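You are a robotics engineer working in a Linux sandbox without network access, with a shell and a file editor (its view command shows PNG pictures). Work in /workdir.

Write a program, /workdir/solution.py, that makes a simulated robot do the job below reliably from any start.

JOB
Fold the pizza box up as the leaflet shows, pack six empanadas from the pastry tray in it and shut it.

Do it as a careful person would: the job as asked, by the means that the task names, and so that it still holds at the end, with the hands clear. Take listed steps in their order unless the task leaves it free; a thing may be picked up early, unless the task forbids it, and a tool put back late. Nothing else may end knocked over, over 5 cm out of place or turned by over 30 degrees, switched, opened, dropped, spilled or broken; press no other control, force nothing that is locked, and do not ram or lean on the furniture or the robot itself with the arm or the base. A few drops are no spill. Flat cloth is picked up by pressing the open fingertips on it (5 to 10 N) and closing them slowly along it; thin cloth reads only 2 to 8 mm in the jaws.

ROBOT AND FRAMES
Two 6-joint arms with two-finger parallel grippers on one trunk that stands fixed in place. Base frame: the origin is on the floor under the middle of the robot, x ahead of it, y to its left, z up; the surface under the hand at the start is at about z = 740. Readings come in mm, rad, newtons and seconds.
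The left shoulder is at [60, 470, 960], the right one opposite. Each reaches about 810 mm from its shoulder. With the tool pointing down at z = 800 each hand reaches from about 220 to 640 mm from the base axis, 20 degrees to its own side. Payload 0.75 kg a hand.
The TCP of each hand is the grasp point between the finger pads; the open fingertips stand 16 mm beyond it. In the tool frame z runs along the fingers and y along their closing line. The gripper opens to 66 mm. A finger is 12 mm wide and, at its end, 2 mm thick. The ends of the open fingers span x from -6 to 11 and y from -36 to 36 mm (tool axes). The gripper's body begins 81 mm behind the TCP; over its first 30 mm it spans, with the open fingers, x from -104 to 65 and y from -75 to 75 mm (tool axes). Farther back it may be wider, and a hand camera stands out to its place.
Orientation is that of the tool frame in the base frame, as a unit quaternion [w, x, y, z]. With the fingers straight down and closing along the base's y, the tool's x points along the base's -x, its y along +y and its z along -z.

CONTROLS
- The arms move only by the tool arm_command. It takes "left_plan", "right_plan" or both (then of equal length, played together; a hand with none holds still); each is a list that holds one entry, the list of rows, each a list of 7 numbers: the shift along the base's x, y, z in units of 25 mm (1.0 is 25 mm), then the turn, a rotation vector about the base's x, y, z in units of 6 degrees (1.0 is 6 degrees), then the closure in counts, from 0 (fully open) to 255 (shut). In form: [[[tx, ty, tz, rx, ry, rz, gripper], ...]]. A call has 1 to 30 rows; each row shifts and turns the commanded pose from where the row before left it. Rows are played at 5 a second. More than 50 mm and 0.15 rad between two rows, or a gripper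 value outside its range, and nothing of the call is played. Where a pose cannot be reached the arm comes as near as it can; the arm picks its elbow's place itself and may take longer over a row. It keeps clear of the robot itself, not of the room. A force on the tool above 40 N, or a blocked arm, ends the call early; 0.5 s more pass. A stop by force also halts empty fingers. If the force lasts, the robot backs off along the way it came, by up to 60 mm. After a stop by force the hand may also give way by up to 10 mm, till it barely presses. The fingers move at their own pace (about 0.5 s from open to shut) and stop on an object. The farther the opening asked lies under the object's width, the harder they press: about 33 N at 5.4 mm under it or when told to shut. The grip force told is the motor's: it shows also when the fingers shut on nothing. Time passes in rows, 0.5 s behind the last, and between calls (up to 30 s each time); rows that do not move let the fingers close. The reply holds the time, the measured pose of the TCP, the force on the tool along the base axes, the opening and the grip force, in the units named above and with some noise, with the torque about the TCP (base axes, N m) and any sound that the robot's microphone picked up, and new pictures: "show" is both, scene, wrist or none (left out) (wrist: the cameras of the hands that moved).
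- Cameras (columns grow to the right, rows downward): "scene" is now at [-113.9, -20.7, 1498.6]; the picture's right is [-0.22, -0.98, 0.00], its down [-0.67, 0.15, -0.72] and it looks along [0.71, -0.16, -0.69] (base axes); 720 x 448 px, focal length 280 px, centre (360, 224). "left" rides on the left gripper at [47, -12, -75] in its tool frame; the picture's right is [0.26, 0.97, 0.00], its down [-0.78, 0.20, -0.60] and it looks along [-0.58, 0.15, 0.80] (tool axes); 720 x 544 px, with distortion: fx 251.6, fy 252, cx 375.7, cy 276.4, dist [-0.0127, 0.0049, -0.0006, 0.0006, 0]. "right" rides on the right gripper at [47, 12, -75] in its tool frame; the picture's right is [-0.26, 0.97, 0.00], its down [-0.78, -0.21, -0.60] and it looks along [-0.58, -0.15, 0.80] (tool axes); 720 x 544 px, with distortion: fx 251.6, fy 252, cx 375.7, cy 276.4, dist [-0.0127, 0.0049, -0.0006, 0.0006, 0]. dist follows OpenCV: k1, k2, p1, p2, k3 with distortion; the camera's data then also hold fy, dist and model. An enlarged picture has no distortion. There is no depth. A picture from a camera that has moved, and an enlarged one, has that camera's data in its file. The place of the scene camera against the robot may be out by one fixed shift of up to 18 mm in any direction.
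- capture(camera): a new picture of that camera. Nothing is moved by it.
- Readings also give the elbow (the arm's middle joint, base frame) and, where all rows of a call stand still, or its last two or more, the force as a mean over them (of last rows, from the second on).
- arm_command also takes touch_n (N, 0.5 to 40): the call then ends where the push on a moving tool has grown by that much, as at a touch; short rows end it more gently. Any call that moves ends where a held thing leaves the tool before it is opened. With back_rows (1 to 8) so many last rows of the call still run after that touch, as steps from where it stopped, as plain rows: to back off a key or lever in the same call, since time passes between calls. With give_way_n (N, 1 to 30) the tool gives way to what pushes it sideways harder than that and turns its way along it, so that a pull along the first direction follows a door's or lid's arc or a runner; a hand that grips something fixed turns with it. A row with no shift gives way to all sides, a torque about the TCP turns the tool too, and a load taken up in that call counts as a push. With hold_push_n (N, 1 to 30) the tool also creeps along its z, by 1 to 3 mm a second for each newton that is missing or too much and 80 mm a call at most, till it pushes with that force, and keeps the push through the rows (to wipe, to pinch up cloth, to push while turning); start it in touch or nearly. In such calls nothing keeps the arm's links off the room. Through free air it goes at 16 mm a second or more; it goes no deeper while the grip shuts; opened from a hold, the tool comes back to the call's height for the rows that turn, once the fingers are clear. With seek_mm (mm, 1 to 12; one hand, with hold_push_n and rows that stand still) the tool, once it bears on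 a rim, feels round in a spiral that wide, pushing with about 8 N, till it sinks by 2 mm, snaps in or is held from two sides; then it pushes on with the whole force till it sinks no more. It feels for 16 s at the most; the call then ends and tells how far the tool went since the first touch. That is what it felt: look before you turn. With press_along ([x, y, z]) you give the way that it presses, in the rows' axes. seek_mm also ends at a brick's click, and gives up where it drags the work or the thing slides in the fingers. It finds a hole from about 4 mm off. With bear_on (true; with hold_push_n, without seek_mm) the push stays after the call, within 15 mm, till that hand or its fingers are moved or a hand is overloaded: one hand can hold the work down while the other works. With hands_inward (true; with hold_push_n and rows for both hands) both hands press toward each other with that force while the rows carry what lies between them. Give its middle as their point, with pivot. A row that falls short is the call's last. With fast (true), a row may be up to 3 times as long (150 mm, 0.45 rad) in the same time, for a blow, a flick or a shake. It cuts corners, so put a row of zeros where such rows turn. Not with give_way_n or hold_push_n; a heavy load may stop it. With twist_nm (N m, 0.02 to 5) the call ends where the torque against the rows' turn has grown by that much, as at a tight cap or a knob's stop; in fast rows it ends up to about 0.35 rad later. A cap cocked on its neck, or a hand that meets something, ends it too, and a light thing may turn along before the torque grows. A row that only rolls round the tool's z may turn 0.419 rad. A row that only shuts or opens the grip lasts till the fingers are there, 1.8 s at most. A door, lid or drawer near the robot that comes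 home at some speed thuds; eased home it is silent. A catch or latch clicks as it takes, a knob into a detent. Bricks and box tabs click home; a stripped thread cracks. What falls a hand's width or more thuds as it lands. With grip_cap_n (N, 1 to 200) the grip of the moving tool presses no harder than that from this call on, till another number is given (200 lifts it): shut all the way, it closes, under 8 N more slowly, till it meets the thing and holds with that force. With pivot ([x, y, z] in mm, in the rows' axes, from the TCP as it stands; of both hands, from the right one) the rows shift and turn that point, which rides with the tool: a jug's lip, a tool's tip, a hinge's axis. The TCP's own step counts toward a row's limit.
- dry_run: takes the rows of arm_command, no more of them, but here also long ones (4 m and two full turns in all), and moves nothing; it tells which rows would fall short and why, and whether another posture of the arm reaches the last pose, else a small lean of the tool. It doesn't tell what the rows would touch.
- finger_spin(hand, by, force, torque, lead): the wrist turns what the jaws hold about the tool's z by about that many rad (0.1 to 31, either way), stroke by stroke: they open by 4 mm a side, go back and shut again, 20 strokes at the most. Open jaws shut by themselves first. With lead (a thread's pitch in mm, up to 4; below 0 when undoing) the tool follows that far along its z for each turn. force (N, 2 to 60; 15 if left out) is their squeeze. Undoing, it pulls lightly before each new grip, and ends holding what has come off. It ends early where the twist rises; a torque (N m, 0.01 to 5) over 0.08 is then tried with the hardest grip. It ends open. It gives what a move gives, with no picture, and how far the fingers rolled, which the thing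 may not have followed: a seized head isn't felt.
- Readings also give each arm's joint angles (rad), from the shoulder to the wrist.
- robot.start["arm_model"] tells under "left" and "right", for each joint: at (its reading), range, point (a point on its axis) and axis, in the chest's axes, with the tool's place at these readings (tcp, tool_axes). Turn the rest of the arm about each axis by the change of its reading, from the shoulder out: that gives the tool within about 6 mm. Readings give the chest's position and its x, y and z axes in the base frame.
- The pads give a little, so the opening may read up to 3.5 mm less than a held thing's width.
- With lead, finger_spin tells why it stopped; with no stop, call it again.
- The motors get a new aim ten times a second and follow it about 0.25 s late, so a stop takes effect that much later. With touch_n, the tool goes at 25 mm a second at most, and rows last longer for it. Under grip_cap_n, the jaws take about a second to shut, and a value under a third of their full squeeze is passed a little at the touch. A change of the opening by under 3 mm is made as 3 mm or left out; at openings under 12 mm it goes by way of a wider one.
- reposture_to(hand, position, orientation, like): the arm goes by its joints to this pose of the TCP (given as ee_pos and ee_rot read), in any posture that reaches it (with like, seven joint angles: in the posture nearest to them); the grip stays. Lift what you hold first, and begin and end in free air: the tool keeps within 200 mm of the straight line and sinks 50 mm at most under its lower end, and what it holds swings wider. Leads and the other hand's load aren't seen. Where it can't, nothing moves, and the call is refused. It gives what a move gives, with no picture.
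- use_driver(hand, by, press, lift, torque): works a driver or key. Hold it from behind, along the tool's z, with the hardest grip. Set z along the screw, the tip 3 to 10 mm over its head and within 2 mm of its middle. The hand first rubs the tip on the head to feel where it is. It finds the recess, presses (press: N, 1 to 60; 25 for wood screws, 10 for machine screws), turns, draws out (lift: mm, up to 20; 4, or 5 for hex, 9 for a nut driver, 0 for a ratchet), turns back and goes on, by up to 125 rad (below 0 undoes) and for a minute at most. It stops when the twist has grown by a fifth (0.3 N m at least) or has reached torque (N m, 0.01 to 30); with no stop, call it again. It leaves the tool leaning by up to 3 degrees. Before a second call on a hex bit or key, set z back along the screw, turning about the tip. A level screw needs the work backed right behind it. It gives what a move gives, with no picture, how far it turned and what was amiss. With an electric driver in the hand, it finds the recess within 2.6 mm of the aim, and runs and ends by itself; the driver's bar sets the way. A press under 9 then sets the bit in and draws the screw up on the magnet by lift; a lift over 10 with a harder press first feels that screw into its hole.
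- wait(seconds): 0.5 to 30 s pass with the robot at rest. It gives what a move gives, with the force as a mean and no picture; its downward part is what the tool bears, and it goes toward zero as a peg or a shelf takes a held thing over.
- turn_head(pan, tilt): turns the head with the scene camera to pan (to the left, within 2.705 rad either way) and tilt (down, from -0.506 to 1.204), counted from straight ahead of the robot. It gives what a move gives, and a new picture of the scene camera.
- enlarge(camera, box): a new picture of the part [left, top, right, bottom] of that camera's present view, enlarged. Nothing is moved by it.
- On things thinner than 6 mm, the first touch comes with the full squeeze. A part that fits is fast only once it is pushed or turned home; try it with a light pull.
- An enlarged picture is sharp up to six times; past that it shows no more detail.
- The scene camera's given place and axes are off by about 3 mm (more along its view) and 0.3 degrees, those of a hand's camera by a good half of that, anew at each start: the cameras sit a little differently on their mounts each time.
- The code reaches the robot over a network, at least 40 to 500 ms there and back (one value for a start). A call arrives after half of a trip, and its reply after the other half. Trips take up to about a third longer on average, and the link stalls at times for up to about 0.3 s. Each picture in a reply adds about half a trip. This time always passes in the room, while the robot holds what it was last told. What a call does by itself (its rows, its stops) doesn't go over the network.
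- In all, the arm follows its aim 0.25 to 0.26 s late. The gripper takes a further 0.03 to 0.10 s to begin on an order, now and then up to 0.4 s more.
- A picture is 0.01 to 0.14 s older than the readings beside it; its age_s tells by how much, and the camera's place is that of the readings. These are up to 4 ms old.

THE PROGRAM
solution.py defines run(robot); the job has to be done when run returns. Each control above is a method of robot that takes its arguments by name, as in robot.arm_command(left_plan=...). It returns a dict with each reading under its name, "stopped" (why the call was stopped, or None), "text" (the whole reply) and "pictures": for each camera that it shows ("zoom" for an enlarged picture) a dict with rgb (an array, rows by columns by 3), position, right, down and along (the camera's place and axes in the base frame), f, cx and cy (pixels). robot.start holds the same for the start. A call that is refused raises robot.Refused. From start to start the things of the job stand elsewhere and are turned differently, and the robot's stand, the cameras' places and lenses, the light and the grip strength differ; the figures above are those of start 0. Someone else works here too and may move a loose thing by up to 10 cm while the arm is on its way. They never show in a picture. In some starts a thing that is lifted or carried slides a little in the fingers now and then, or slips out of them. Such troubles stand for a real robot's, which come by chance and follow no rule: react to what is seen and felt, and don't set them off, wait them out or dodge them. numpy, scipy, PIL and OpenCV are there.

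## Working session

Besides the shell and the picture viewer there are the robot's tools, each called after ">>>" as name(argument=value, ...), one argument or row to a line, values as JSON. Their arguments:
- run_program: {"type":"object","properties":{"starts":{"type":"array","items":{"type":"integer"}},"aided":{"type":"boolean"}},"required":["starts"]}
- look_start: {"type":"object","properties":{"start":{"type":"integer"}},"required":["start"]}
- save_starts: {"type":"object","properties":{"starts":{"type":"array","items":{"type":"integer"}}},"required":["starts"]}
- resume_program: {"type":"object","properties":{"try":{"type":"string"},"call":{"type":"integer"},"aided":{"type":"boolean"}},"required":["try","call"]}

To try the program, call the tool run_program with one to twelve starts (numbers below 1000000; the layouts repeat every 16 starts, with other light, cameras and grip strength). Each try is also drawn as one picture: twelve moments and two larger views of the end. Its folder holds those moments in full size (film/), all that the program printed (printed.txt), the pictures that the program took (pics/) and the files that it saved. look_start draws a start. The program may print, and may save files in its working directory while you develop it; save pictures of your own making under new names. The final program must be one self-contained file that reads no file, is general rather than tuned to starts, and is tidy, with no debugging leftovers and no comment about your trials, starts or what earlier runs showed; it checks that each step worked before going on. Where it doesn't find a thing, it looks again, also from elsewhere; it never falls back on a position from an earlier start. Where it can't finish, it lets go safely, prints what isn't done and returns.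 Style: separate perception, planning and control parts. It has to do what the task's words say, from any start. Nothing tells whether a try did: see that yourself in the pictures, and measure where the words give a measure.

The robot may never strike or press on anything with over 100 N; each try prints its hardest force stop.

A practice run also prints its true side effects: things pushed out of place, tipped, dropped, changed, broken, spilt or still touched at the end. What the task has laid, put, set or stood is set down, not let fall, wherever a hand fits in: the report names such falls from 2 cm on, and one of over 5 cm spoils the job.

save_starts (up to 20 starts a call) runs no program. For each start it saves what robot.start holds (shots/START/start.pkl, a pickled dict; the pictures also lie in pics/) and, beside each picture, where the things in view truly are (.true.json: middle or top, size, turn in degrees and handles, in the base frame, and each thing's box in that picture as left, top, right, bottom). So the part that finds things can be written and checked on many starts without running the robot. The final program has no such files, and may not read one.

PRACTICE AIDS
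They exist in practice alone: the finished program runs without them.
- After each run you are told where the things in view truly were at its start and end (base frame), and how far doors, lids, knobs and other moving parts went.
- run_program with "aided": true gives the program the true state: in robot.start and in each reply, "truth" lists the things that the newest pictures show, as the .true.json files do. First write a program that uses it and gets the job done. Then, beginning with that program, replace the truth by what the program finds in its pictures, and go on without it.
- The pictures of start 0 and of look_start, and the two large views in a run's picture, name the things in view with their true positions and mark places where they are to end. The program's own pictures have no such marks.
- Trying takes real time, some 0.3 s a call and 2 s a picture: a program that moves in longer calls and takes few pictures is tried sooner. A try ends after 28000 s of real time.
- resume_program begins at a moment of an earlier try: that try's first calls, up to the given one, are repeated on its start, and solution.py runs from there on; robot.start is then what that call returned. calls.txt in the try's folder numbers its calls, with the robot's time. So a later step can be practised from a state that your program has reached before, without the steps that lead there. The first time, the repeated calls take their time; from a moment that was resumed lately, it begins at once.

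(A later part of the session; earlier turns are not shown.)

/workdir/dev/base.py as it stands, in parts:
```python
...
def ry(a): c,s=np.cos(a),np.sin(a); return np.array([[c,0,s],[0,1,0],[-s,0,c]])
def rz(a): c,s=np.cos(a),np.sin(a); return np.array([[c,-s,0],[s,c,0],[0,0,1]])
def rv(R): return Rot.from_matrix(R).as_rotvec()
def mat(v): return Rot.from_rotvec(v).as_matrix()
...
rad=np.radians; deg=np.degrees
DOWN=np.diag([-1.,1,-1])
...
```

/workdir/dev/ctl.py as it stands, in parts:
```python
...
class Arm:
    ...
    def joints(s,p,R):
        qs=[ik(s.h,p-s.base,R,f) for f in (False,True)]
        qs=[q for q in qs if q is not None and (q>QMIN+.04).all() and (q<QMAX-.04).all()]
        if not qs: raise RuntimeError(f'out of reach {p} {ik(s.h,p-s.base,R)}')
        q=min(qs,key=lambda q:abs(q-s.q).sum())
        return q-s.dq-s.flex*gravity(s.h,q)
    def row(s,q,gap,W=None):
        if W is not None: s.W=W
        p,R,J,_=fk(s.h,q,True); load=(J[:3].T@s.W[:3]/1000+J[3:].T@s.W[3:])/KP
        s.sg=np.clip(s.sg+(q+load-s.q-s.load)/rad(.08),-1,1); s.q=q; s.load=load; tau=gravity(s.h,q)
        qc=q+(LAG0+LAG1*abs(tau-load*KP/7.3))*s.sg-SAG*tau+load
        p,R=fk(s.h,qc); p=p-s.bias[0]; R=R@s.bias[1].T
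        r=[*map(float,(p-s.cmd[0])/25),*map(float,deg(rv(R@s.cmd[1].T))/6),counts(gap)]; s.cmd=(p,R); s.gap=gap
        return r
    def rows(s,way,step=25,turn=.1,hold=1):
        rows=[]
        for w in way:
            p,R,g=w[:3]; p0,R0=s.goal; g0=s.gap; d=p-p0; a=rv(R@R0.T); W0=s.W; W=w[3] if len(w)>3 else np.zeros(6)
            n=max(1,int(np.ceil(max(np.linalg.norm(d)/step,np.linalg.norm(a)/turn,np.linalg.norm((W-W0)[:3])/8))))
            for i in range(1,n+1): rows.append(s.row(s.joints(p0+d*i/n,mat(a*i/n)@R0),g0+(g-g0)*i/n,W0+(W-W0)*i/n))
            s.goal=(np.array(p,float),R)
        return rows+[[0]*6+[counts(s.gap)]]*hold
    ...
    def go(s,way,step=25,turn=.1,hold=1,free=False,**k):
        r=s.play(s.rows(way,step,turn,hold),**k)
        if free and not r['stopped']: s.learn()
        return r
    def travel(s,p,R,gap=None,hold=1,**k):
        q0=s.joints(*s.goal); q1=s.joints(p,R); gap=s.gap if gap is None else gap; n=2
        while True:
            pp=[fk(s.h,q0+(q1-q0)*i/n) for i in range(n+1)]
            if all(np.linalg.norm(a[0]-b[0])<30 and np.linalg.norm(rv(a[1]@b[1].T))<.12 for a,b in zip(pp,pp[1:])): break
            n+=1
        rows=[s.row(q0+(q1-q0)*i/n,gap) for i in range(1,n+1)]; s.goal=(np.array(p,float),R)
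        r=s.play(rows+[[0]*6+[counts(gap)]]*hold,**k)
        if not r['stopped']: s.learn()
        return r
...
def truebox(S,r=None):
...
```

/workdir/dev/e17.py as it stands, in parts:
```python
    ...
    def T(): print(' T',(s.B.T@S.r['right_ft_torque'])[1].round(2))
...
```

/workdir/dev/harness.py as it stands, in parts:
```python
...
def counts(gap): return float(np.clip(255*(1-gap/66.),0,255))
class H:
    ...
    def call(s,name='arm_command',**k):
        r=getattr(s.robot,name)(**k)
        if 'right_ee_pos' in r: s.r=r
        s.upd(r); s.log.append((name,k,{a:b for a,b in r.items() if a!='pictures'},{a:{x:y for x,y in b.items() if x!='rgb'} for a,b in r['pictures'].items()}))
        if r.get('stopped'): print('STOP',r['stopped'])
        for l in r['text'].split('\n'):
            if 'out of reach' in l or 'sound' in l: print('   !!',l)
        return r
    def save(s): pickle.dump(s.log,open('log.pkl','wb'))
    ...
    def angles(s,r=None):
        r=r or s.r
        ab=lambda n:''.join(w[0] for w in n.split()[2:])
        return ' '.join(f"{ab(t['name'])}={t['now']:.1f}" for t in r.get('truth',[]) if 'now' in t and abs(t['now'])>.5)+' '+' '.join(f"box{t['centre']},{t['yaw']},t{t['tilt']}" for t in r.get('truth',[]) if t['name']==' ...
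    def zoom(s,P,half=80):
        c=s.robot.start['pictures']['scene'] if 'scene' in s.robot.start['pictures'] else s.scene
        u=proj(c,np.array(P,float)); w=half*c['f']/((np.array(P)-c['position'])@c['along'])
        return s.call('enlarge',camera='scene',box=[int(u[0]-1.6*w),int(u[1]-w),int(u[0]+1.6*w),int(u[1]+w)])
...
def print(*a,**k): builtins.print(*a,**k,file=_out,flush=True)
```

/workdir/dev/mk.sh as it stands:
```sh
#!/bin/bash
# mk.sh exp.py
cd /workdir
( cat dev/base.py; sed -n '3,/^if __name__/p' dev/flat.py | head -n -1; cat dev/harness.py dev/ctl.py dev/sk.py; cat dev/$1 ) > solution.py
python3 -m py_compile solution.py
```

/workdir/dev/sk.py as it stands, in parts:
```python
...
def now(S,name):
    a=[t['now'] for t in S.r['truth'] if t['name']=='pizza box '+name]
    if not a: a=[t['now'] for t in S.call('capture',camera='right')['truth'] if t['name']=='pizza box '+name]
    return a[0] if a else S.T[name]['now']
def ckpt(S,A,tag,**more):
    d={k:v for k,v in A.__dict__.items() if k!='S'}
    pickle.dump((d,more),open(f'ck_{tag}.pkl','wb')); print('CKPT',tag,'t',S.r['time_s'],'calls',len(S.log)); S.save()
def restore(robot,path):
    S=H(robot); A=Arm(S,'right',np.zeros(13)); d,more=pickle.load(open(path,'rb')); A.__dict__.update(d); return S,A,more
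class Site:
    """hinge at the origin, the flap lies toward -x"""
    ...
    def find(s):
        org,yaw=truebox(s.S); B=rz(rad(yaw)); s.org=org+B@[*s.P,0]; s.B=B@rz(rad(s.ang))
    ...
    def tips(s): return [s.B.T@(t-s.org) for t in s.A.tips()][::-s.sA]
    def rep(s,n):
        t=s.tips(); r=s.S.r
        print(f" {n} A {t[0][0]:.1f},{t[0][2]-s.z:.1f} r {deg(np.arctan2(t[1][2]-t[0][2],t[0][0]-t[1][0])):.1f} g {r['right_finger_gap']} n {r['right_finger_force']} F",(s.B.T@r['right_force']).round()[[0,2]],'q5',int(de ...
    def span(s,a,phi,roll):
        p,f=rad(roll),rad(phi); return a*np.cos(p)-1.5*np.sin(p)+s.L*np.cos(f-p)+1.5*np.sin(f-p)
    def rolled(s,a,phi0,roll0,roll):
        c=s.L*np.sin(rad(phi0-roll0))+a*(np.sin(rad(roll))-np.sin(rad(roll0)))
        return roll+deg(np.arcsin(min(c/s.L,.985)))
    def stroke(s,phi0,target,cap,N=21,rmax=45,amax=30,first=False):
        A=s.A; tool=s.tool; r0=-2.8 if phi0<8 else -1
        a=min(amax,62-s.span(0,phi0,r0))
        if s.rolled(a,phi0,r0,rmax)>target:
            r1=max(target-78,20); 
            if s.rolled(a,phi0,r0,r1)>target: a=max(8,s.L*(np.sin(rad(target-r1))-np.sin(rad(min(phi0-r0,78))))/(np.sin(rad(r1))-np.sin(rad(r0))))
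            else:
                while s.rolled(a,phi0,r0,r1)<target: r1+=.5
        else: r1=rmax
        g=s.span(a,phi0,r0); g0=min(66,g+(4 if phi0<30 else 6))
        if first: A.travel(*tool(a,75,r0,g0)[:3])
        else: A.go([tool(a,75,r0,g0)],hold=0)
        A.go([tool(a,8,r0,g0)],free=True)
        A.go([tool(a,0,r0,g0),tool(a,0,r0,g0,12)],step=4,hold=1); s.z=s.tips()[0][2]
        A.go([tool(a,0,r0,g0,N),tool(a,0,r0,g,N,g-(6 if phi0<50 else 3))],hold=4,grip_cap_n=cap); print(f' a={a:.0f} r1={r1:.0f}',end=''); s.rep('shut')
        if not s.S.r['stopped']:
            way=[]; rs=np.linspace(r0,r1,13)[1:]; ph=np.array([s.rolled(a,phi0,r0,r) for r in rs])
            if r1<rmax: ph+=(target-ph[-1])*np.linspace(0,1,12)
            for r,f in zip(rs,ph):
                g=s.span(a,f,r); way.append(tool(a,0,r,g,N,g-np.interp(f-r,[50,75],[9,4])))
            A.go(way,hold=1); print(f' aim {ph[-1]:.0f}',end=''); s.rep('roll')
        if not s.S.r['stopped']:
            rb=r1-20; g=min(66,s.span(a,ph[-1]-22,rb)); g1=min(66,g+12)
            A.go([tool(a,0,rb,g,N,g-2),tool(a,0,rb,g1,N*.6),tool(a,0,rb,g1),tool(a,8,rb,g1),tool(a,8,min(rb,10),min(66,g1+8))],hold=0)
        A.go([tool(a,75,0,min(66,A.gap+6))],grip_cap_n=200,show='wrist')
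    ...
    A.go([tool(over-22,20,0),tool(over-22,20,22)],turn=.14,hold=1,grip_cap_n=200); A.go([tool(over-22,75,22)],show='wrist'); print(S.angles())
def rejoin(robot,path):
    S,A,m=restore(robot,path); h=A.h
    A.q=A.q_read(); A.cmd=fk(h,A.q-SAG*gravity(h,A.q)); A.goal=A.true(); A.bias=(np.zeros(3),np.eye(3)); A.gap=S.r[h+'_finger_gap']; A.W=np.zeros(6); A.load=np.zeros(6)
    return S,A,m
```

```bash
cd /workdir; python3 - <<'E'
s=open('dev/sk.py').read()
i=s.index("    def stroke(s"); j=s.index("def rejoin")
new='''    def at(s,a,f,r,N,over):
        if f-r<=90: g=s.span(a,f,r); return s.tool(a,0,r,g,N,max(0,g-over))
        th=rad(f-r); d=a*np.sin(rad(r))/np.sin(th); g=a*np.cos(rad(r))+d*np.cos(th)+.5
        p,R,k,W=s.tool(a,0,r,g,N*np.interp(f,[135,160],[1,.6]),max(0,g-over))
        F=np.array([0,0,.25/d*1000*np.cos(rad(f))]); arm=R@[0,-s.sA*g/2,16]
        return p,R,k,W+np.r_[F,np.cross(arm,F)/1000]
    def land(s,a,r0,g0,first=False,up=75):
        A=s.A; tool=s.tool
        if first: A.travel(*tool(a,up,r0,g0)[:3])
        else: A.go([tool(a,up,r0,g0)],hold=0)
        A.go([tool(a,16,r0,g0)],free=True); A.go([tool(a,5,r0,g0)],free=True)
        A.go([tool(a,0,r0,g0),tool(a,0,r0,g0,12)],step=4,hold=1); t=s.tips()[0]; s.z=t[2]; return t[0]
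    def stroke(s,phi0,target,cap,N=21,rmax=45,amax=42,first=False,wait=0,up=75):
        A=s.A; tool=s.tool; r0=-2.8 if phi0<8 else -1; f0=min(phi0,88)
        a=min(amax,62-s.span(0,f0,r0)); g0=min(66,s.span(a,f0,r0)+(4 if phi0<30 else 6))
        a1=s.land(a,r0,g0,first,up); r1=np.clip(target-88,20,rmax)
        A.go([tool(a,0,r0,g0,N),s.at(a,f0,r0,N,6 if phi0<50 else 2)],hold=4,grip_cap_n=cap); print(f' a={a:.0f}',end=''); s.rep('shut'); end=0
        if not s.S.r['stopped']:
            rs=np.linspace(r0,r1,13)[1:]; ph=np.array([s.rolled(a,f0,r0,r) for r in rs])
            if ph[-1]-r1>52: ph+=(min(target,r1+90)-ph[-1])*np.linspace(0,1,12)**3
            way=[s.at(a,f,r,N,np.interp(r,[15,45],[8,4]) if f-r<65 else 3) for r,f in zip(rs,ph)]; end=ph[-1]
            if end>=r1+89 and a>28 and target>end: way+=[s.at(a,f,r1,N,3) for f in np.linspace(end,target,4)[1:]]; end=target
            A.go(way,hold=1); print(f' aim {end:.0f}',end=''); s.rep('roll')
        if not s.S.r['stopped']:
            s.S.call('wait',seconds=wait if end>=target-1 else 1.5)
            rb=r1-(20 if end<100 else 35); fb=max(end-25,0) if end<50 else end*.55; g1=min(66,s.span(a,fb,rb)+10)
            A.go([s.at(a,min(end,r1+90),r1,N,2),s.at(a,fb,rb,N,0),tool(a,0,rb,g1,N*.6),tool(a,0,rb,g1),tool(a,8,rb,g1),tool(a,8,min(rb,10),min(66,g1+8))],hold=0)
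        A.go([tool(a,up,0,66)],grip_cap_n=200,show='wrist')
def fold(S,A,name,P,ang,L,sA,cap,goal,target,**k):
    s=Site(S,A,P,ang,L,sA); print('---',name); phi=now(S,name)
    for i in range(7):
        if phi>goal: break
        s.stroke(phi,target,cap,first=i==0,**k); phi=now(S,name); o=s.org; s.find(); print(' SET',phi,'shift',(s.B.T@(s.org-o))[:2].round())
def drag(S,A,goal,yaw1,at=(0,-70)):
    for i in range(4):
        org,yaw=truebox(S); print('drag',org[:2].round(),round(yaw,1))
        if np.linalg.norm(org[:2]-goal)<10 and abs(yaw-yaw1)<2.5: return
        def tool(t,z,N=0):
            B=rz(rad(yaw+(yaw1-yaw)*t)); o=org+(np.r_[goal,740]-org)*t
            return o+B@[*at,z+16],B@rz(rad(90))@DOWN,64,np.r_[0,0,-N,0,0,0]
        A.travel(*tool(0,70)[:3]); A.go([tool(0,12)],free=True); A.go([tool(0,3),tool(0,3,6)],step=4,hold=0)
        A.go([tool(1.15,3,6),tool(1.15,3),tool(1.15,70)],step=10,turn=.04)
def ear(S,A,name,sx,sy,over,flip,N=4,wait=5):
    org,yaw=truebox(S); B=rz(rad(yaw))@ry(rad(sx*(90-now(S,name.split()[0]+' side')))); Hh=org+rz(rad(yaw))@[126.5*sx,108.2*sy,1.5]; print('---',name)
    def tool(th,z,gap,N=0):
        Q=B@rz(rad(th*sx*sy)); return Hh+Q@[0,34*sy,z+16],Q@rz(rad(90*flip))@DOWN,gap,np.r_[0,0,-N,0,0,0]
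    A.travel(*tool(0,75,26)[:3]); A.go([tool(0,60,26)],free=True); A.go([tool(0,22,26)],free=True)
    A.go([tool(0,22,0)],hold=3,grip_cap_n=15); print(S.angles())
    A.go([tool(t,22,0,N) for t in np.linspace(0,over,16)],turn=.14); print(S.angles(),S.r['right_force'])
    S.call('wait',seconds=wait)
    A.go([tool(t,22,0) for t in np.linspace(over,over*.6,6)]+[tool(over*.6,22,22)],turn=.14,hold=1,grip_cap_n=200); A.go([tool(over*.6,75,22)],show='wrist'); print(S.angles())
'''
open('dev/sk.py','w').write(s[:i]+new+s[j:])
s=open('dev/ctl.py').read()
s=s.replace("""        r=[*map(float,(p-s.cmd[0])/25),*map(float,deg(rv(R@s.cmd[1].T))/6),counts(gap)]; s.cmd=(p,R); s.gap=gap
        return r""","""        d=p-s.cmd[0]; w=rv(R@s.cmd[1].T); n=int(max(np.linalg.norm(d)/48,np.linalg.norm(w)/.148))+1
        s.cmd=(p,R); s.gap=gap
        return [[*map(float,d/25/n),*map(float,deg(w)/6/n),counts(gap)]]*n""")
s=s.replace("rows.append(s.row(s.joints(p0+d*i/n,mat(a*i/n)@R0),g0+(g-g0)*i/n,W0+(W-W0)*i/n))","rows+=s.row(s.joints(p0+d*i/n,mat(a*i/n)@R0),g0+(g-g0)*i/n,W0+(W-W0)*i/n)")
s=s.replace("rows=[s.row(q0+(q1-q0)*i/n,gap) for i in range(1,n+1)]","rows=sum((s.row(q0+(q1-q0)*i/n,gap) for i in range(1,n+1)),[])")
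open('dev/ctl.py','w').write(s)
E
cat > dev/e18.py <<'E'
def run(robot):
    S,A,_=restore(robot,'/workdir/runs/025_start3/ck_cal.pkl')
    drag(S,A,np.array([425,-330]),0)
    fold(S,A,'left side',(126.5,60),180,49.5,1,11,77,135,wait=10)
    ckpt(S,A,'side1')
    fold(S,A,'right side',(-126.5,10),0,49.5,-1,11,77,135,wait=10)
    ckpt(S,A,'sides')
    ear(S,A,'right front ear',-1,1,145,1)
    ear(S,A,'right back ear',-1,-1,145,-1)
    S.save()
E
bash dev/mk.sh e18.py; head -9 runs/025_start3/calls.txt
```

```text
1 0.1 s capture
2 2.9 s arm_command
3 6.1 s arm_command
4 11.5 s arm_command
5 15.9 s arm_command
6 18.6 s arm_command
7 21.4 s arm_command
8 21.9 s capture
9 26.5 s arm_command
```

>>> resume_program(
  try="025_start3",
  call=7,
  aided=true,
)

```text
start 3: the program crashed; ended at 246 s after 136 calls; force stops 0; side effects: none; picture: runs/028_start3/film.png
truly, at the start (base frame, mm): pizza box middle [447.0, -328.0, 741.0], turned -178.0 degrees; empanada middle [448.0, 58.0, 758.0], turned -75.0 degrees; pizza box inside top [447.0, -330.0, 743.0], turned -178.0 degrees; empanada middle [367.0, 41.0, 758.0], turned -81.0 degrees; empanada middle [529.0, 75.0, 758.0], turned -82.0 degrees; empanada middle [506.0, 189.0, 758.0], turned -76.0 degrees; empanada middle [343.0, 155.0, 758.0], turned -74.0 degrees; empanada middle [424.0, 172.0, 758.0], turned -80.0 degrees; pastry tray middle [437.0, 115.0, 746.0], turned -78.0 degrees; pizza box right front ear middle [291.0, -197.0, 741.0], turned to 0.0 degrees (shut 90.0, open 0.0); pizza box wall top middle [440.0, -164.0, 741.0], turned to -0.0 degrees (shut 90.0, open 0.0); pizza box inner wall middle [439.0, -137.0, 741.0], turned to 0.0 degrees (shut 90.0, open 0.0);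 pizza box front wall middle [442.0, -192.0, 741.0], turned to -0.0 degrees (shut 90.0, open 0.0); pizza box right side middle [296.0, -334.0, 741.0], turned to 0.0 degrees (shut 90.0, open 0.0); pizza box left front ear middle [592.0, -185.0, 741.0], turned to 0.0 degrees (shut 90.0, open 0.0); pizza box right back ear middle [302.0, -470.0, 741.0], turned to 0.0 degrees (shut 90.0, open 0.0)
truly, at the end (base frame, mm): pizza box middle [398.0, -334.0, 742.0], turned -176.0 degrees; empanada middle [448.0, 58.0, 758.0], turned -75.0 degrees; pizza box inside top [398.0, -336.0, 743.0], turned -176.0 degrees; empanada middle [367.0, 41.0, 758.0], turned -81.0 degrees; empanada middle [529.0, 75.0, 758.0], turned -82.0 degrees; empanada middle [506.0, 189.0, 758.0], turned -76.0 degrees; empanada middle [343.0, 155.0, 758.0], turned -74.0 degrees; empanada middle [424.0, 172.0, 758.0], turned -80.0 degrees; pizza box right front ear middle [239.0, -207.0, 742.0], turned to 0.0 degrees (shut 90.0, open 0.0); pizza box inner wall middle [386.0, -143.0, 742.0], turned to 0.0 degrees (shut 90.0, open 0.0); pizza box wall top middle [387.0, -171.0, 742.0], turned to -0.0 degrees (shut 90.0, open 0.0); pizza box front wall middle [389.0, -198.0, 742.0], turned to 0.0 degrees (shut 90.0, open 0.0); pizza box right side middle [247.0, -344.0, 742.0], turned to 0.0 degrees (shut 90.0, open 0.0); pizza box left front ear middle [519.0, -189.0, 766.0], turned to -1.0 degrees (shut 90.0, open 0.0); pizza box right back ear middle [257.0, -480.0, 742.0], turned to 0.1 degrees (shut 90.0, open 0.0); pizza box left side middle [528.0, -326.0, 766.0], turned to 82.2 degrees (shut 90.0, open 0.0)
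truly, parts that move: pizza box right front ear turns from 90 (shut) to 0 (open) degrees: 0 at the start, 0 to 0 on the way, 0 at the end; pizza box wall top turns from 90 (shut) to 0 (open) degrees: -0 at the start, -0 to -0 on the way, -0 at the end; pizza box inner wall turns from 90 (shut) to 0 (open) degrees: 0 at the start, 0 to 0 on the way, 0 at the end; pizza box front wall turns from 90 (shut) to 0 (open) degrees: -0 at the start, -0 to 0.1 on the way, 0 at the end; pizza box right side turns from 90 (shut) to 0 (open) degrees: 0 at the start, 0 to 1.2 on the way, 0 at the end; pizza box left front ear turns from 90 (shut) to 0 (open) degrees: 0 at the start, -8.5 to 0 on the way, -1 at the end; pizza box right back ear turns from 90 (shut) to 0 (open) degrees: 0 at the start, 0 to 0.1 on the way, 0.1 at the end; pizza box left side turns from 90 (shut) to 0 (open) degrees: 0 at the start, 0 to 138.7 on the way, 82.2 at the end
Traceback (most recent call last):
  File "solution.py", line 349, in run
    ear(S,A,'right back ear',-1,-1,145,-1)
    ~~~^^^^^^^^^^^^^^^^^^^^^^^^^^^^^^^^^^^
  File "solution.py", line 332, in ear
    A.travel(*tool(0,75,26)[:3]); A.go([tool(0,60,26)],free=True); A.go([tool(0,22,26)],free=True)
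    ~~~~~~~~^^^^^^^^^^^^^^^^^^^^
  File "solution.py", line 213, in travel
    q0=s.joints(*s.goal); q1=s.joints(p,R); gap=s.gap if gap is None else gap; n=2
                             ~~~~~~~~^^^^^
  File "solution.py", line 177, in joints
    if not qs: raise RuntimeError(f'out of reach {p} {ik(s.h,p-s.base,R)}')
               ^^^^^^^^^^^^^^^^^^^^^^^^^^^^^^^^^^^^^^^^^^^^^^^^^^^^^^^^^^^^
RuntimeError: out of reach [ 190.84 -490.74  741.5 ] [-2.6   1.45  2.55  0.66  0.83 -2.05]
```

```bash
cd /workdir; d=$(ls -d runs/* | tail -1); cat $d/out.txt | cut -c1-200; tail -3 $d/printed.txt
```

```text
drag [ 447. -328.] 2.3
drag [ 431. -327.] 2.0
--- left side
 a=12 shut A 11.5,0.0 r -2.2 g 62.1 n 11.2 F [-6. 18.] q5 70  | aim 59 roll A 14.3,1.0 r 44.4 g 50.0 n 0.1 F [-2. 17.] q5 19  | SET 0.0 shift [1. 5.]
 a=12 shut A 8.9,-0.7 r -2.4 g 59.4 n 8.7 F [-6. 19.] q5 69  | aim 59 roll A 12.9,0.3 r 44.5 g 51.1 n 0.1 F [-8. 15.] q5 19 ls=5.7 | SET 5.7 shift [4. 1.]
 a=13 shut A 8.8,-0.4 r -2.3 g 59.6 n 9.3 F [-8. 19.] q5 68 ls=5.9 |STOP stopped in row 13 (right hand): the held thing left the tool; the commanded pose is now the measured one
 aim 65 roll A 10.3,1.1 r 44.9 g 48.7 n 0.0 F [1. 0.] q5 20 ls=26.7 | SET 26.7 shift [9. 1.]
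 a=17 shut A 17.1,0.1 r -0.4 g 60.1 n 9.4 F [-0. 21.] q5 62 ls=27.3 |STOP stopped in row 13 (right hand): the held thing left the tool; the commanded pose is now the measured one
 aim 91 roll A 17.6,1.3 r 45.1 g 41.9 n 0.1 F [-1.  6.] q5 21 ls=91.1 | SET 48.8 shift [12.  1.]
 a=29 shut A 30.2,-0.2 r -1.6 g 58.0 n 4.9 F [ 4. 21.] q5 58 ls=54.0 | aim 135 roll A 30.3,1.1 r 44.6 g 19.9 n 6.9 F [-3. 21.] q5 24 ls=137.0 lfe=-3.5 lbe=-3.5 | SET 82.5 shift [1. 2.]
CKPT side1 t 119.1 calls 53
--- right side
   !! right hand out of reach, approached as far as the arm can: row 4 (row 4: the arm would meet the robot's body; short by 3.0 mm and 0.017 rad)
   !! right hand out of reach, approached as far as the arm can: row 2 (row 2: the arm would meet the robot's body; short by 4.0 mm and 0.017 rad)
 a=12 shut A 10.7,0.0 r -2.7 g 65.1 n 0.1 F [-7. 20.] q5 17  | aim 59 roll A 11.0,0.9 r 43.9 g 50.6 n 0.2 F [-8. 15.] q5 77 ls=82.4 | SET 0.0 shift [2. 4.]
   !! right hand out of reach, approached as far as the arm can: row 4 (row 4: the arm would meet the robot's body; short by 3.0 mm and 0.017 rad)
   !! right hand out of reach, approached as far as the arm can: row 2 (row 2: the arm would meet the robot's body; short by 4.0 mm and 0.017 rad)
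 a=12 shut A 12.3,0.0 r -2.9 g 66.0 n 0.1 F [-1.  4.] q5 18 ls=82.4 | aim 59 roll A 8.8,0.7 r 43.9 g 51.1 n 0.1 F [-8. 10.] q5 77 rs=1.2 ls=82.3 | SET 1.2 shift [-1.  1.]
   !! right hand out of reach, approached as far as the arm can: row 2 (row 2: the arm would meet the robot's body; short by 4.0 mm and 0.017 rad)
 a=12 shut A 13.7,-0.1 r -2.6 g 66.0 n 0.1 F [ 0. 10.] q5 18 rs=1.2 ls=82.3 | aim 60 roll A 9.2,0.6 r 45.0 g 50.4 n 0.1 F [-9. 14.] q5 77 ls=82.3 | SET 0.0 shift [-2.  1.]
   !! right hand out of reach, approached as far as the arm can: row 1 (row 1: the arm would meet the robot's body; short by 4.0 mm and 0.0 rad)
 a=12 shut A 6.0,-0.4 r -1.7 g 55.8 n 0.1 F [-3.  0.] q5 19  | aim 59 roll A 18.5,1.2 r 43.2 g 52.8 n 0.1 F [-4.  2.] q5 77 ls=82.3 | SET 0.0 shift [-2.  0.]
   !! right hand out of reach, approached as far as the arm can: row 3 (row 3: the arm would meet the robot's body; short by 5.0 mm and 0.017 rad)
 a=12 shut A 8.1,-1.1 r -2.2 g 56.1 n 0.0 F [-0.  2.] q5 20 ls=82.3 | aim 59 roll A 20.0,-0.7 r 43.3 g 53.1 n 0.0 F [-5.  2.] q5 77 ls=82.3 | SET 0.0 shift [-0. -0.]
   !! right hand out of reach, approached as far as the arm can: row 3 (row 3: the arm would meet the robot's body; short by 4.0 mm and 0.017 rad)
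   !! right hand out of reach, approached as far as the arm can: row 2 (row 2: the arm would meet the robot's body; short by 4.0 mm and 0.017 rad)
 a=12 shut A 11.3,0.0 r -2.5 g 65.7 n 0.0 F [-0.  3.] q5 19 ls=82.3 | aim 59 roll A 15.7,-1.9 r 43.3 g 53.7 n 0.0 F [-4.  2.] q5 77 ls=82.3 | SET 0.0 shift [-2. -0.]
   !! right hand out of reach, approached as far as the arm can: row 3 (row 3: the arm would meet the robot's body; short by 4.0 mm and 0.017 rad)
   !! right hand out of reach, approached as far as the arm can: row 2 (row 2: the arm would meet the robot's body; short by 4.0 mm and 0.017 rad)
 a=12 shut A 9.7,0.0 r -2.4 g 66.0 n 0.0 F [-2.  3.] q5 19  | aim 59 roll A 15.1,-1.6 r 43.4 g 53.0 n 0.0 F [-5.  2.] q5 77 ls=82.3 | SET 0.0 shift [-2. -1.]
CKPT sides t 231.5 calls 125
--- right front ear
   !! right hand out of reach, approached as far as the arm can: row 8 (row 8: the arm would meet the robot's body; short by 8.0 mm and 0.017 rad)
   !! right hand out of reach, approached as far as the arm can: row 1 (row 1: the arm can't take that pose from this posture; short by 10.0 mm and 0.14 rad)
   !! right hand out of reach, approached as far as the arm can: row 1 (row 1: the arm can't take that pose from this posture; short by 9.0 mm and 0.14 rad)
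   !! right hand out of reach, approached as far as the arm can: row 1 (row 1: the arm can't take that pose from this posture; short by 8.0 mm and 0.14 rad)
lfe=-1.0 ls=82.2 box[398.0, -334.0, 742.0],-176.0,t0
   !! right hand out of reach, approached as far as the arm can: row 1 (row 1: the arm would meet the robot's body; short by 3.0 mm and 0.017 rad)
   !! right hand out of reach, approached as far as the arm can: row 1 (row 1: the arm can't take that pose from this posture; short by 3.0 mm and 0.087 rad)
lfe=-1.0 ls=82.2 box[398.0, -334.0, 742.0],-176.0,t0 [-4.1, -11.2, 13.5]
   !! right hand out of reach, approached as far as the arm can: row 2 (row 2: the arm can't take that pose from this posture; short by 3.0 mm and 0.105 rad)
STOP stopped in row 3 (right hand): the arm was blocked (hand on the robot's body); the commanded pose is now the measured one
   !! right hand out of reach, approached as far as the arm can: row 3 (row 3: the arm would meet the robot's body; short by 14.0 mm and 0.0 rad)
lfe=-1.0 ls=82.2 box[398.0, -334.0, 742.0],-176.0,t0
--- right back ear
    if not qs: raise RuntimeError(f'out of reach {p} {ik(s.h,p-s.base,R)}')
               ^^^^^^^^^^^^^^^^^^^^^^^^^^^^^^^^^^^^^^^^^^^^^^^^^^^^^^^^^^^^
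RuntimeError: out of reach [ 190.84 -490.74  741.5 ] [-2.6   1.45  2.55  0.66  0.83 -2.05]
```

```bash
cd /workdir; cat > dev/e19.py <<'E'
def run(robot):
    S,A,_=restore(robot,'/workdir/runs/028_start3/ck_side1.pkl')
    drag(S,A,np.array([430,-330]),0)
    fold(S,A,'right side',(-126.5,10),0,49.5,-1,12,77,135,wait=10)
    ckpt(S,A,'sides')
    ear(S,A,'right front ear',-1,1,145,1)
    ear(S,A,'right back ear',-1,-1,145,-1)
    drag(S,A,np.array([415,-330]),0)
    ckpt(S,A,'ears2')
    ear(S,A,'left back ear',1,-1,145,1)
    ear(S,A,'left front ear',1,1,145,-1)
    ckpt(S,A,'ears')
E
bash dev/mk.sh e19.py; sed -n 58,62p runs/028_start3/calls.txt; head -2 runs/028_start3/calls.txt
```

```text
58 117.6 s arm_command
59 119.1 s arm_command
60 119.2 s capture
61 119.4 s capture
62 119.5 s capture
1 0.1 s capture
2 2.9 s arm_command
```

>>> resume_program(
  try="028_start3",
  call=60,
  aided=true,
)

```text
start 3: the program crashed; ended at 337 s after 106 calls; force stops 1, the hardest at 45 N; side effects: none; picture: runs/029_start3/film.png
truly, at the start (base frame, mm): pizza box middle [447.0, -328.0, 741.0], turned -178.0 degrees; empanada middle [448.0, 58.0, 758.0], turned -75.0 degrees; pizza box inside top [447.0, -330.0, 743.0], turned -178.0 degrees; empanada middle [367.0, 41.0, 758.0], turned -81.0 degrees; empanada middle [529.0, 75.0, 758.0], turned -82.0 degrees; empanada middle [506.0, 189.0, 758.0], turned -76.0 degrees; empanada middle [343.0, 155.0, 758.0], turned -74.0 degrees; empanada middle [424.0, 172.0, 758.0], turned -80.0 degrees; pastry tray middle [437.0, 115.0, 746.0], turned -78.0 degrees; pizza box right front ear middle [291.0, -197.0, 741.0], turned to 0.0 degrees (shut 90.0, open 0.0); pizza box wall top middle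 [440.0, -164.0, 741.0], turned to -0.0 degrees (shut 90.0, open 0.0); pizza box inner wall middle [439.0, -137.0, 741.0], turned to 0.0 degrees (shut 90.0, open 0.0); pizza box front wall middle [442.0, -192.0, 741.0], turned to -0.0 degrees (shut 90.0, open 0.0); pizza box right side middle [296.0, -334.0, 741.0], turned to 0.0 degrees (shut 90.0, open 0.0); pizza box left front ear middle [592.0, -185.0, 741.0], turned to 0.0 degrees (shut 90.0, open 0.0); pizza box right back ear middle [302.0, -470.0, 741.0], turned to 0.0 degrees (shut 90.0, open 0.0)
truly, at the end (base frame, mm): pizza box middle [419.0, -322.0, 742.0], turned 180.0 degrees; empanada middle [448.0, 58.0, 758.0], turned -75.0 degrees; pizza box inside top [419.0, -324.0, 743.0], turned 180.0 degrees; empanada middle [367.0, 41.0, 758.0], turned -81.0 degrees; empanada middle [529.0, 75.0, 758.0], turned -82.0 degrees; empanada middle [506.0, 189.0, 758.0], turned -76.0 degrees; empanada middle [343.0, 155.0, 758.0], turned -74.0 degrees; empanada middle [424.0, 172.0, 758.0], turned -80.0 degrees; pizza box left back ear middle [522.0, -435.0, 770.0], turned to 82.4 degrees (shut 90.0, open 0.0); pizza box left side middle [549.0, -323.0, 766.0], turned to 80.5 degrees (shut 90.0, open 0.0); pizza box back wall middle [418.0, -459.0, 742.0], turned to -0.2 degrees (shut 90.0, open 0.0); pizza box left lid wing middle [559.0, -594.0, 742.0], turned to 0.0 degrees (shut 90.0, open 0.0); pizza box lid middle [417.0, -590.0, 741.0], turned to 0.1 degrees (shut 90.0, open 0.0); pizza box right back ear middle [314.0, -434.0, 771.0], turned to 82.6 degrees (shut 90.0, open 0.0); pizza box left front ear middle [551.0, -186.0, 766.0], turned to -0.9 degrees (shut 90.0, open 0.0); pizza box right side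 middle [288.0, -322.0, 766.0], turned to 79.4 degrees (shut 90.0, open 0.0)
truly, parts that move: pizza box right front ear turns from 90 (shut) to 0 (open) degrees: 0 at the start, -3.3 to 138.2 on the way, 81 at the end; pizza box wall top turns from 90 (shut) to 0 (open) degrees: -0 at the start, -0 to -0 on the way, -0 at the end; pizza box inner wall turns from 90 (shut) to 0 (open) degrees: 0 at the start, 0 to 0 on the way, -0 at the end; pizza box front wall turns from 90 (shut) to 0 (open) degrees: -0 at the start, -0 to 0.2 on the way, 0.1 at the end; pizza box right side turns from 90 (shut) to 0 (open) degrees: 0 at the start, 0 to 136.1 on the way, 79.4 at the end; pizza box left front ear turns from 90 (shut) to 0 (open) degrees: 0 at the start, -8.5 to 0 on the way, -0.9 at the end; pizza box right back ear turns from 90 (shut) to 0 (open) degrees: 0 at the start, -3.3 to 141.2 on the way, 82.6 at the end; pizza box back wall turns from 90 (shut) to 0 (open) degrees: -0 at the start, -0.2 to 0.1 on the way, -0.2 at the end
Traceback (most recent call last):
  File "solution.py", line 351, in run
    ear(S,A,'left front ear',1,1,145,-1)
    ~~~^^^^^^^^^^^^^^^^^^^^^^^^^^^^^^^^^
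  File "solution.py", line 332, in ear
    A.travel(*tool(0,75,26)[:3]); A.go([tool(0,60,26)],free=True); A.go([tool(0,22,26)],free=True)
    ~~~~~~~~^^^^^^^^^^^^^^^^^^^^
  File "solution.py", line 213, in travel
    q0=s.joints(*s.goal); q1=s.joints(p,R); gap=s.gap if gap is None else gap; n=2
                             ~~~~~~~~^^^^^
  File "solution.py", line 177, in joints
    if not qs: raise RuntimeError(f'out of reach {p} {ik(s.h,p-s.base,R)}')
               ^^^^^^^^^^^^^^^^^^^^^^^^^^^^^^^^^^^^^^^^^^^^^^^^^^^^^^^^^^^^
RuntimeError: out of reach [ 560.77 -180.78  831.25] None
```

```bash
cd /workdir; d=$(ls -d runs/* | tail -1); cat $d/out.txt | cut -c1-200; tail -3 $d/printed.txt
```

```text
drag [ 405. -339.] 3.3
drag [ 425. -332.] 5.9
drag [ 426. -332.] 5.9
drag [ 426. -332.] 5.8
--- right side
 a=12 shut A 7.4,-0.0 r -2.2 g 58.3 n 6.4 F [-6. 22.] q5 19 ls=82.3 |STOP stopped in row 13 (right hand): the held thing left the tool; the commanded pose is now the measured one
 aim 59 roll A 5.8,1.4 r 46.5 g 49.5 n 0.1 F [ 0. 12.] q5 81 rs=20.2 ls=82.1 | SET 20.2 shift [9. 0.]
 a=15 shut A 12.1,-0.0 r -0.6 g 58.4 n 4.8 F [-9. 22.] q5 23 rs=20.6 ls=82.1 | aim 81 roll A 17.0,1.0 r 44.8 g 44.8 n 0.0 F [-5. 14.] q5 82 rs=61.2 ls=81.8 | SET 32.8 shift [17.  4.]
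 a=20 shut A 11.2,-1.1 r -0.0 g 56.1 n 0.7 F [-6. 22.] q5 26 ls=81.8 | aim 135 roll A 9.5,-0.2 r 46.5 g 6.8 n 0.1 F [-13.  21.] q5 85 rs=12.6 ls=81.8 |STOP stopped in row 10 (right hand): the force on
 SET 12.6 shift [ 9. -4.]
 a=14 shut A 10.2,-0.1 r -0.7 g 59.7 n 9.5 F [-4. 20.] q5 26 rs=12.8 ls=81.7 | aim 71 roll A 10.0,0.8 r 45.4 g 50.7 n 4.1 F [-11.  23.] q5 85 rs=70.1 ls=81.7 | SET 35.4 shift [0. 1.]
 a=21 shut A 18.9,-0.1 r -0.8 g 59.4 n 6.9 F [-0. 21.] q5 26 rs=36.0 ls=81.7 | aim 135 roll A 17.7,0.6 r 45.4 g 13.6 n 3.5 F [-11.  21.] q5 87 rs=135.5 rfe=-1.6 rbe=-1.6 ls=81.7 | SET 80.6 shift [-1. 
CKPT sides t 253.1 calls 69
--- right front ear
rs=80.6 lfe=-1.0 rbe=-1.1 ls=81.7 box[460.0, -327.0, 742.0],-176.0,t0
rfe=138.1 rs=78.8 rbe=-1.1 lfe=-1.0 box[453.0, -340.0, 741.0],-180.0,t0 [4.4, 4.7, 1.8]
rfe=81.1 rs=79.3 lfe=-1.0 rbe=-1.1 ls=81.7 box[454.0, -338.0, 742.0],180.0,t0
--- right back ear
rs=78.9 rfe=81.0 ls=81.7 box[456.0, -338.0, 742.0],-180.0,t0
rbe=141.1 rs=80.6 rfe=81.0 ls=81.7 box[447.0, -337.0, 741.0],-178.0,t0 [2.9, -0.5, 6.2]
rbe=82.8 rs=79.5 rfe=81.0 lbe=-1.0 ls=81.7 box[448.0, -335.0, 742.0],-178.0,t0
drag [ 448. -335.] 2.3
drag [ 417. -330.] 1.8
CKPT ears2 t 312.1 calls 95
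--- left back ear
ls=81.6 rbe=82.7 lfe=-1.0 box[417.0, -330.0, 742.0],-178.0,t0
lbe=140.3 ls=80.0 rbe=82.6 lfe=-1.0 box[418.0, -322.0, 741.0],-180.0,t0 [-7.7, -2.1, 4.1]
lbe=82.4 ls=80.5 rbe=82.6 lfe=-0.9 rs=79.4 box[419.0, -322.0, 742.0],180.0,t0
--- left front ear
    if not qs: raise RuntimeError(f'out of reach {p} {ik(s.h,p-s.base,R)}')
               ^^^^^^^^^^^^^^^^^^^^^^^^^^^^^^^^^^^^^^^^^^^^^^^^^^^^^^^^^^^^
RuntimeError: out of reach [ 560.77 -180.78  831.25] None
```

```bash
cd /workdir; python3 - <<'E'
s=open('dev/sk.py').read()
i=s.index("    def land(s"); j=s.index("    def stroke(s")
s=s[:i]+'''    def land(s,a,r0,g0,first=False,up=75):
        A=s.A; tool=s.tool
        if first: A.travel(*tool(a,up,r0,g0)[:3])
        else: A.go([tool(a,up,r0,g0)],hold=0)
        A.go([tool(a,14,r0,g0)],free=True)
        for k in range(3):
            A.go([tool(a,4,r0,g0),tool(a,-3,r0,g0)],step=4,hold=1); t=s.tips()[0]; e=t[0]-a
            print(f' land {e:.1f},{t[2]-s.z:.1f} F{s.S.r["right_force"][2]:.0f}',end='')
            s.z=t[2] if t[2]>s.z-2.5 else t[2]-1
            if abs(e)<2: break
            A.bias=(A.bias[0]+s.B@[e,0,0]*.8,A.bias[1]); A.go([tool(a,14,r0,g0)],hold=0)
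'''+s[j:]
s=s.replace("a1=s.land(a,r0,g0,first,up); r1=np.clip(target-88,20,rmax)","""s.land(a,r0,g0,first,up); r1=rmax
        while r1>20 and s.rolled(a,f0,r0,r1)>target: r1-=1""")
i=s.index("def drag("); j=s.index("def ear(")
s=s[:i]+'''def drag(S,A,goal,yaw1,tol=8,pts=((0,80),(0,-290))):
    for i in range(5):
        org,yaw=truebox(S); print('drag',org[:2].round(),round(yaw,1))
        P=[(org+rz(rad(yaw))@[*p,0],np.r_[goal,740]+rz(rad(yaw1))@[*p,0]) for p in pts]
        a,b=max(P,key=lambda ab:np.linalg.norm(ab[0]-ab[1]))
        if np.linalg.norm(a-b)<tol: return
        R=rz(rad(90))@DOWN; R=ry(rad(6))@R
        def tool(p,z,N=0): return p+[0,0,z]-R@[0,0,16],R,0,np.r_[0,0,-N,0,0,0]
        A.travel(*tool(a,80)[:3]); A.go([tool(a,14)],free=True); A.go([tool(a,1),tool(a,3,6)],step=5,hold=0)
        b=b+(b-a)*.05+(b-a)/np.linalg.norm(b-a)*2
        A.go([tool(b,3,6),tool(b,3),tool(b,80)],step=10,turn=.04)
'''+s[j:]
s=s.replace("B=rz(rad(yaw))@ry(rad(sx*(90-now(S,name.split()[0]+' side'))))","B=rz(rad(yaw))@ry(rad(sx*(90-now(S,name.split()[0]+' side'))))")
s=s.replace("def fold(S,A,name,P,ang,L,sA,cap,goal,target,**k):\n    s=Site(S,A,P,ang,L,sA); print('---',name); phi=now(S,name)","def chord(S,name): return now(S,name)+(.877*now(S,'inner wall') if name=='wall top' else 0)\ndef fold(S,A,name,P,ang,L,sA,cap,goal,target,**k):\n    s=Site(S,A,P,ang,L,sA); print('---',name); phi=chord(S,name)")
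s=s.replace("first=i==0,**k); phi=now(S,name)","first=i==0,**k); phi=chord(S,name)")
open('dev/sk.py','w').write(s)
s=open('dev/harness.py').read()
s=s.replace("""for t in r.get('truth',[]) if 'now' in t and abs(t['now'])>.5)""","""for t in r.get('truth',[]) if 'now' in t and s.changed(t))""")
s=s.replace("    def zoom(s","""    def changed(s,t):
        s.seen=getattr(s,'seen',{}); c=abs(s.seen.get(t['name'],0)-t['now'])>.9
        if c: s.seen[t['name']]=t['now']
        return c
    def zoom(s""")
s=s.replace("print('STOP',r['stopped'])","print('STOP',r['stopped'].split('):')[-1][:45],end='')")
open('dev/harness.py','w').write(s)
E
cat > dev/e20.py <<'E'
def run(robot):
    S,A,_=rejoin(robot,'/workdir/runs/029_start3/ck_ears2.pkl')
    drag(S,A,np.array([410,-370]),0)
    ear(S,A,'left front ear',1,1,145,-1)
    ckpt(S,A,'ears')
    fold(S,A,'wall top',(0,160.9),-90,53.6,-1,12,84,145,wait=8)
    ckpt(S,A,'top')
    fold(S,A,'front wall',(0,111.6),-90,52,-1,12,47,88,wait=8,up=95,amax=22)
    ckpt(S,A,'front')
    S.call('capture',camera='scene')
E
bash dev/mk.sh e20.py; tail -2 runs/029_start3/calls.txt
```

```text
165 336.5 s arm_command
166 336.6 s capture
```

>>> resume_program(
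  try="029_start3",
  call=165,
  aided=true,
)

```text
start 3: the program ran to its end; ended at 524 s after 94 calls; force stops 1, the hardest at 45 N; side effects: none; picture: runs/030_start3/film.png
truly, at the start (base frame, mm): pizza box middle [447.0, -328.0, 741.0], turned -178.0 degrees; empanada middle [448.0, 58.0, 758.0], turned -75.0 degrees; pizza box inside top [447.0, -330.0, 743.0], turned -178.0 degrees; empanada middle [367.0, 41.0, 758.0], turned -81.0 degrees; empanada middle [529.0, 75.0, 758.0], turned -82.0 degrees; empanada middle [506.0, 189.0, 758.0], turned -76.0 degrees; empanada middle [343.0, 155.0, 758.0], turned -74.0 degrees; empanada middle [424.0, 172.0, 758.0], turned -80.0 degrees; pastry tray middle [437.0, 115.0, 746.0], turned -78.0 degrees; pizza box right front ear middle [291.0, -197.0, 741.0], turned to 0.0 degrees (shut 90.0, open 0.0); pizza box wall top middle [440.0, -164.0, 741.0], turned to -0.0 degrees (shut 90.0, open 0.0); pizza box inner wall middle [439.0, -137.0, 741.0], turned to 0.0 degrees (shut 90.0, open 0.0); pizza box front wall middle [442.0, -192.0, 741.0], turned to -0.0 degrees (shut 90.0, open 0.0); pizza box right side middle [296.0, -334.0, 741.0], turned to 0.0 degrees (shut 90.0, open 0.0); pizza box left front ear middle [592.0, -185.0, 741.0], turned to 0.0 degrees (shut 90.0, open 0.0); pizza box right back ear middle [302.0, -470.0, 741.0], turned to 0.0 degrees (shut 90.0, open 0.0)
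truly, at the end (base frame, mm): pizza box middle [411.0, -387.0, 742.0], turned -180.0 degrees; empanada middle [448.0, 58.0, 758.0], turned -75.0 degrees; pizza box inside top [411.0, -389.0, 743.0], turned -180.0 degrees; empanada middle [367.0, 41.0, 758.0], turned -81.0 degrees; empanada middle [529.0, 75.0, 758.0], turned -82.0 degrees; empanada middle [506.0, 189.0, 758.0], turned -76.0 degrees; empanada middle [343.0, 155.0, 758.0], turned -74.0 degrees; empanada middle [424.0, 172.0, 758.0], turned -80.0 degrees; pizza box inner wall middle [410.0, -260.0, 806.0], turned to 0.6 degrees (shut 90.0, open 0.0); pizza box wall top middle [410.0, -246.0, 782.0], turned to 70.0 degrees (shut 90.0, open 0.0); pizza box front wall middle [410.0, -260.0, 760.0], turned to 49.9 degrees (shut 90.0, open 0.0); pizza box right front ear middle [307.0, -275.0, 771.0], turned to 81.0 degrees (shut 90.0, open 0.0); pizza box left side middle [541.0, -387.0, 766.0], turned to 80.7 degrees (shut 90.0, open 0.0); pizza box right side middle [280.0, -388.0, 766.0], turned to 79.0 degrees (shut 90.0, open 0.0); pizza box right back ear middle [307.0, -500.0, 771.0], turned to 82.2 degrees (shut 90.0, open 0.0); pizza box left back ear middle [515.0, -499.0, 770.0], turned to 81.9 degrees (shut 90.0, open 0.0)
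truly, parts that move: pizza box right front ear turns from 90 (shut) to 0 (open) degrees: 0 at the start, -3.3 to 138.2 on the way, 81 at the end; pizza box wall top turns from 90 (shut) to 0 (open) degrees: -0 at the start, -0 to 143.8 on the way, 70 at the end; pizza box inner wall turns from 90 (shut) to 0 (open) degrees: 0 at the start, -0.9 to 13.2 on the way, 0.6 at the end; pizza box front wall turns from 90 (shut) to 0 (open) degrees: -0 at the start, -0.1 to 87.3 on the way, 49.9 at the end; pizza box right side turns from 90 (shut) to 0 (open) degrees: 0 at the start, 0 to 136.1 on the way, 79 at the end; pizza box left front ear turns from 90 (shut) to 0 (open) degrees: 0 at the start, -1 to 143.9 on the way, 84.3 at the end; pizza box right back ear turns from 90 (shut) to 0 (open) degrees: 0 at the start, -3.3 to 141.2 on the way, 82.2 at the end; pizza box left side turns from 90 (shut) to 0 (open) degrees: 82.5 at the start, 79.3 to 82.5 on the way, 80.7 at the end
```

```bash
cd /workdir; d=$(ls -d runs/* | tail -1); cat $d/out.txt | cut -c1-260; tail -3 $d/printed.txt
```

```text
drag [ 419. -322.] -0.3
drag [ 418. -370.] -0.9
drag [ 411. -369.] -0.4
--- left front ear
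ls=80.5 rfe=80.9 lbe=82.3 box[410.0, -369.0, 742.0],180.0,t0
lfe=143.9 ls=79.4 box[411.0, -370.0, 742.0],180.0,t0 [-8.9, -1.8, 3.3]
lfe=84.5 rs=79.4 box[413.0, -369.0, 742.0],180.0,t0
CKPT ears t 381.6 calls 21
--- wall top
 land -0.9,2.2 F11 a=8 shut A 6.9,-0.6 r -2.2 g 61.3 n 11.3 F [-5. 17.] q5 50  | aim 55 roll A 5.9,-0.8 r 44.9 g 49.8 n 0.1 F [-6. 18.] q5 43 wt=12.2 rbe=82.4 | SET 11.410699999999999 shift [ 2. -1.]
 land 0.2,-0.5 F7 a=9 shut A 9.7,-0.1 r -1.0 g 62.0 n 10.9 F [-5. 20.] q5 47  | aim 65 roll A 7.3,0.1 r 44.9 g 53.4 n 4.8 F [-4. 18.] q5 44 iw=13.2 wt=51.7 | SET 23.7107 shift [ 1. -0.]
 land 1.4,0.0 F8 a=13 shut A 14.0,-0.3 r -0.8 g 61.0 n 11.8 F [-4. 19.] q5 47 iw=-0.0 wt=24.5 |STOP  the held thing left the tool; the commanded  aim 81 roll A 11.1,0.2 r 45.0 g 47.5 n 0.0 F [0. 7.] q5 44 iw=8.9 wt=67.2 | SET 34.1647 shift [7. 1.]
 land 0.9,-0.1 F8 a=17 shut A 18.1,-0.3 r -1.1 g 58.1 n 5.7 F [-2. 19.] q5 46 iw=1.3 wt=36.8 |STOP  the held thing left the tool; the commanded  aim 135 roll A 14.9,0.7 r 45.4 g 9.8 n 2.0 F [-1.  6.] q5 45 iw=2.8 wt=133.0 | SET 72.7278 shift [9. 1.]
 land 2.1,0.0 F5 land 0.1,-0.1 F7 a=42 shut A 42.0,-0.2 r -1.2 g 56.5 n 0.2 F [-3. 17.] q5 43 wt=71.4 iw=1.4 | aim 145 roll A 40.3,-0.1 r 44.3 g 20.7 n 0.2 F [-0. 22.] q5 47 iw=6.7 wt=143.6 rfe=88.8 lfe=88.8 | SET 86.4155 shift [ 2. -3.]
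CKPT top t 467.6 calls 65
--- front wall
 land 1.8,2.3 F14 a=10 shut A 5.8,-1.2 r -2.6 g 57.8 n 4.7 F [-6. 16.] q5 43 wt=85.4 iw=1.5 rfe=80.9 lfe=84.3 | aim 56 roll A 7.0,-0.6 r 44.6 g 52.8 n 0.1 F [-6. 16.] q5 48 fw=53.6 wt=88.7 | SET 24.6 shift [ 1. -1.]
 land 1.8,-0.9 F11 a=14 shut A 16.5,-0.3 r -1.5 g 59.6 n 9.4 F [ 3. 29.] q5 41 fw=24.6 wt=85.6 | aim 84 roll A 16.7,0.0 r 44.3 g 45.6 n 0.1 F [ 6. 25.] q5 48 fw=86.2 wt=72.6 rfe=106.0 lfe=104.0 | SET 45.2 shift [-3.  1.]
 land 0.2,-0.2 F10 a=22 shut A 22.4,-0.1 r -1.2 g 54.2 n 2.2 F [-2. 21.] q5 41 fw=45.3 rfe=81.0 lfe=84.3 | aim 88 roll A 22.9,0.1 r 22.3 g 39.0 n 0.7 F [ 1. 21.] q5 35 fw=87.3 wt=69.9 rfe=105.6 lfe=102.7 ls=80.7 | SET 49.9 shift [ 0. -1.]
CKPT front t 523.8 calls 93
```

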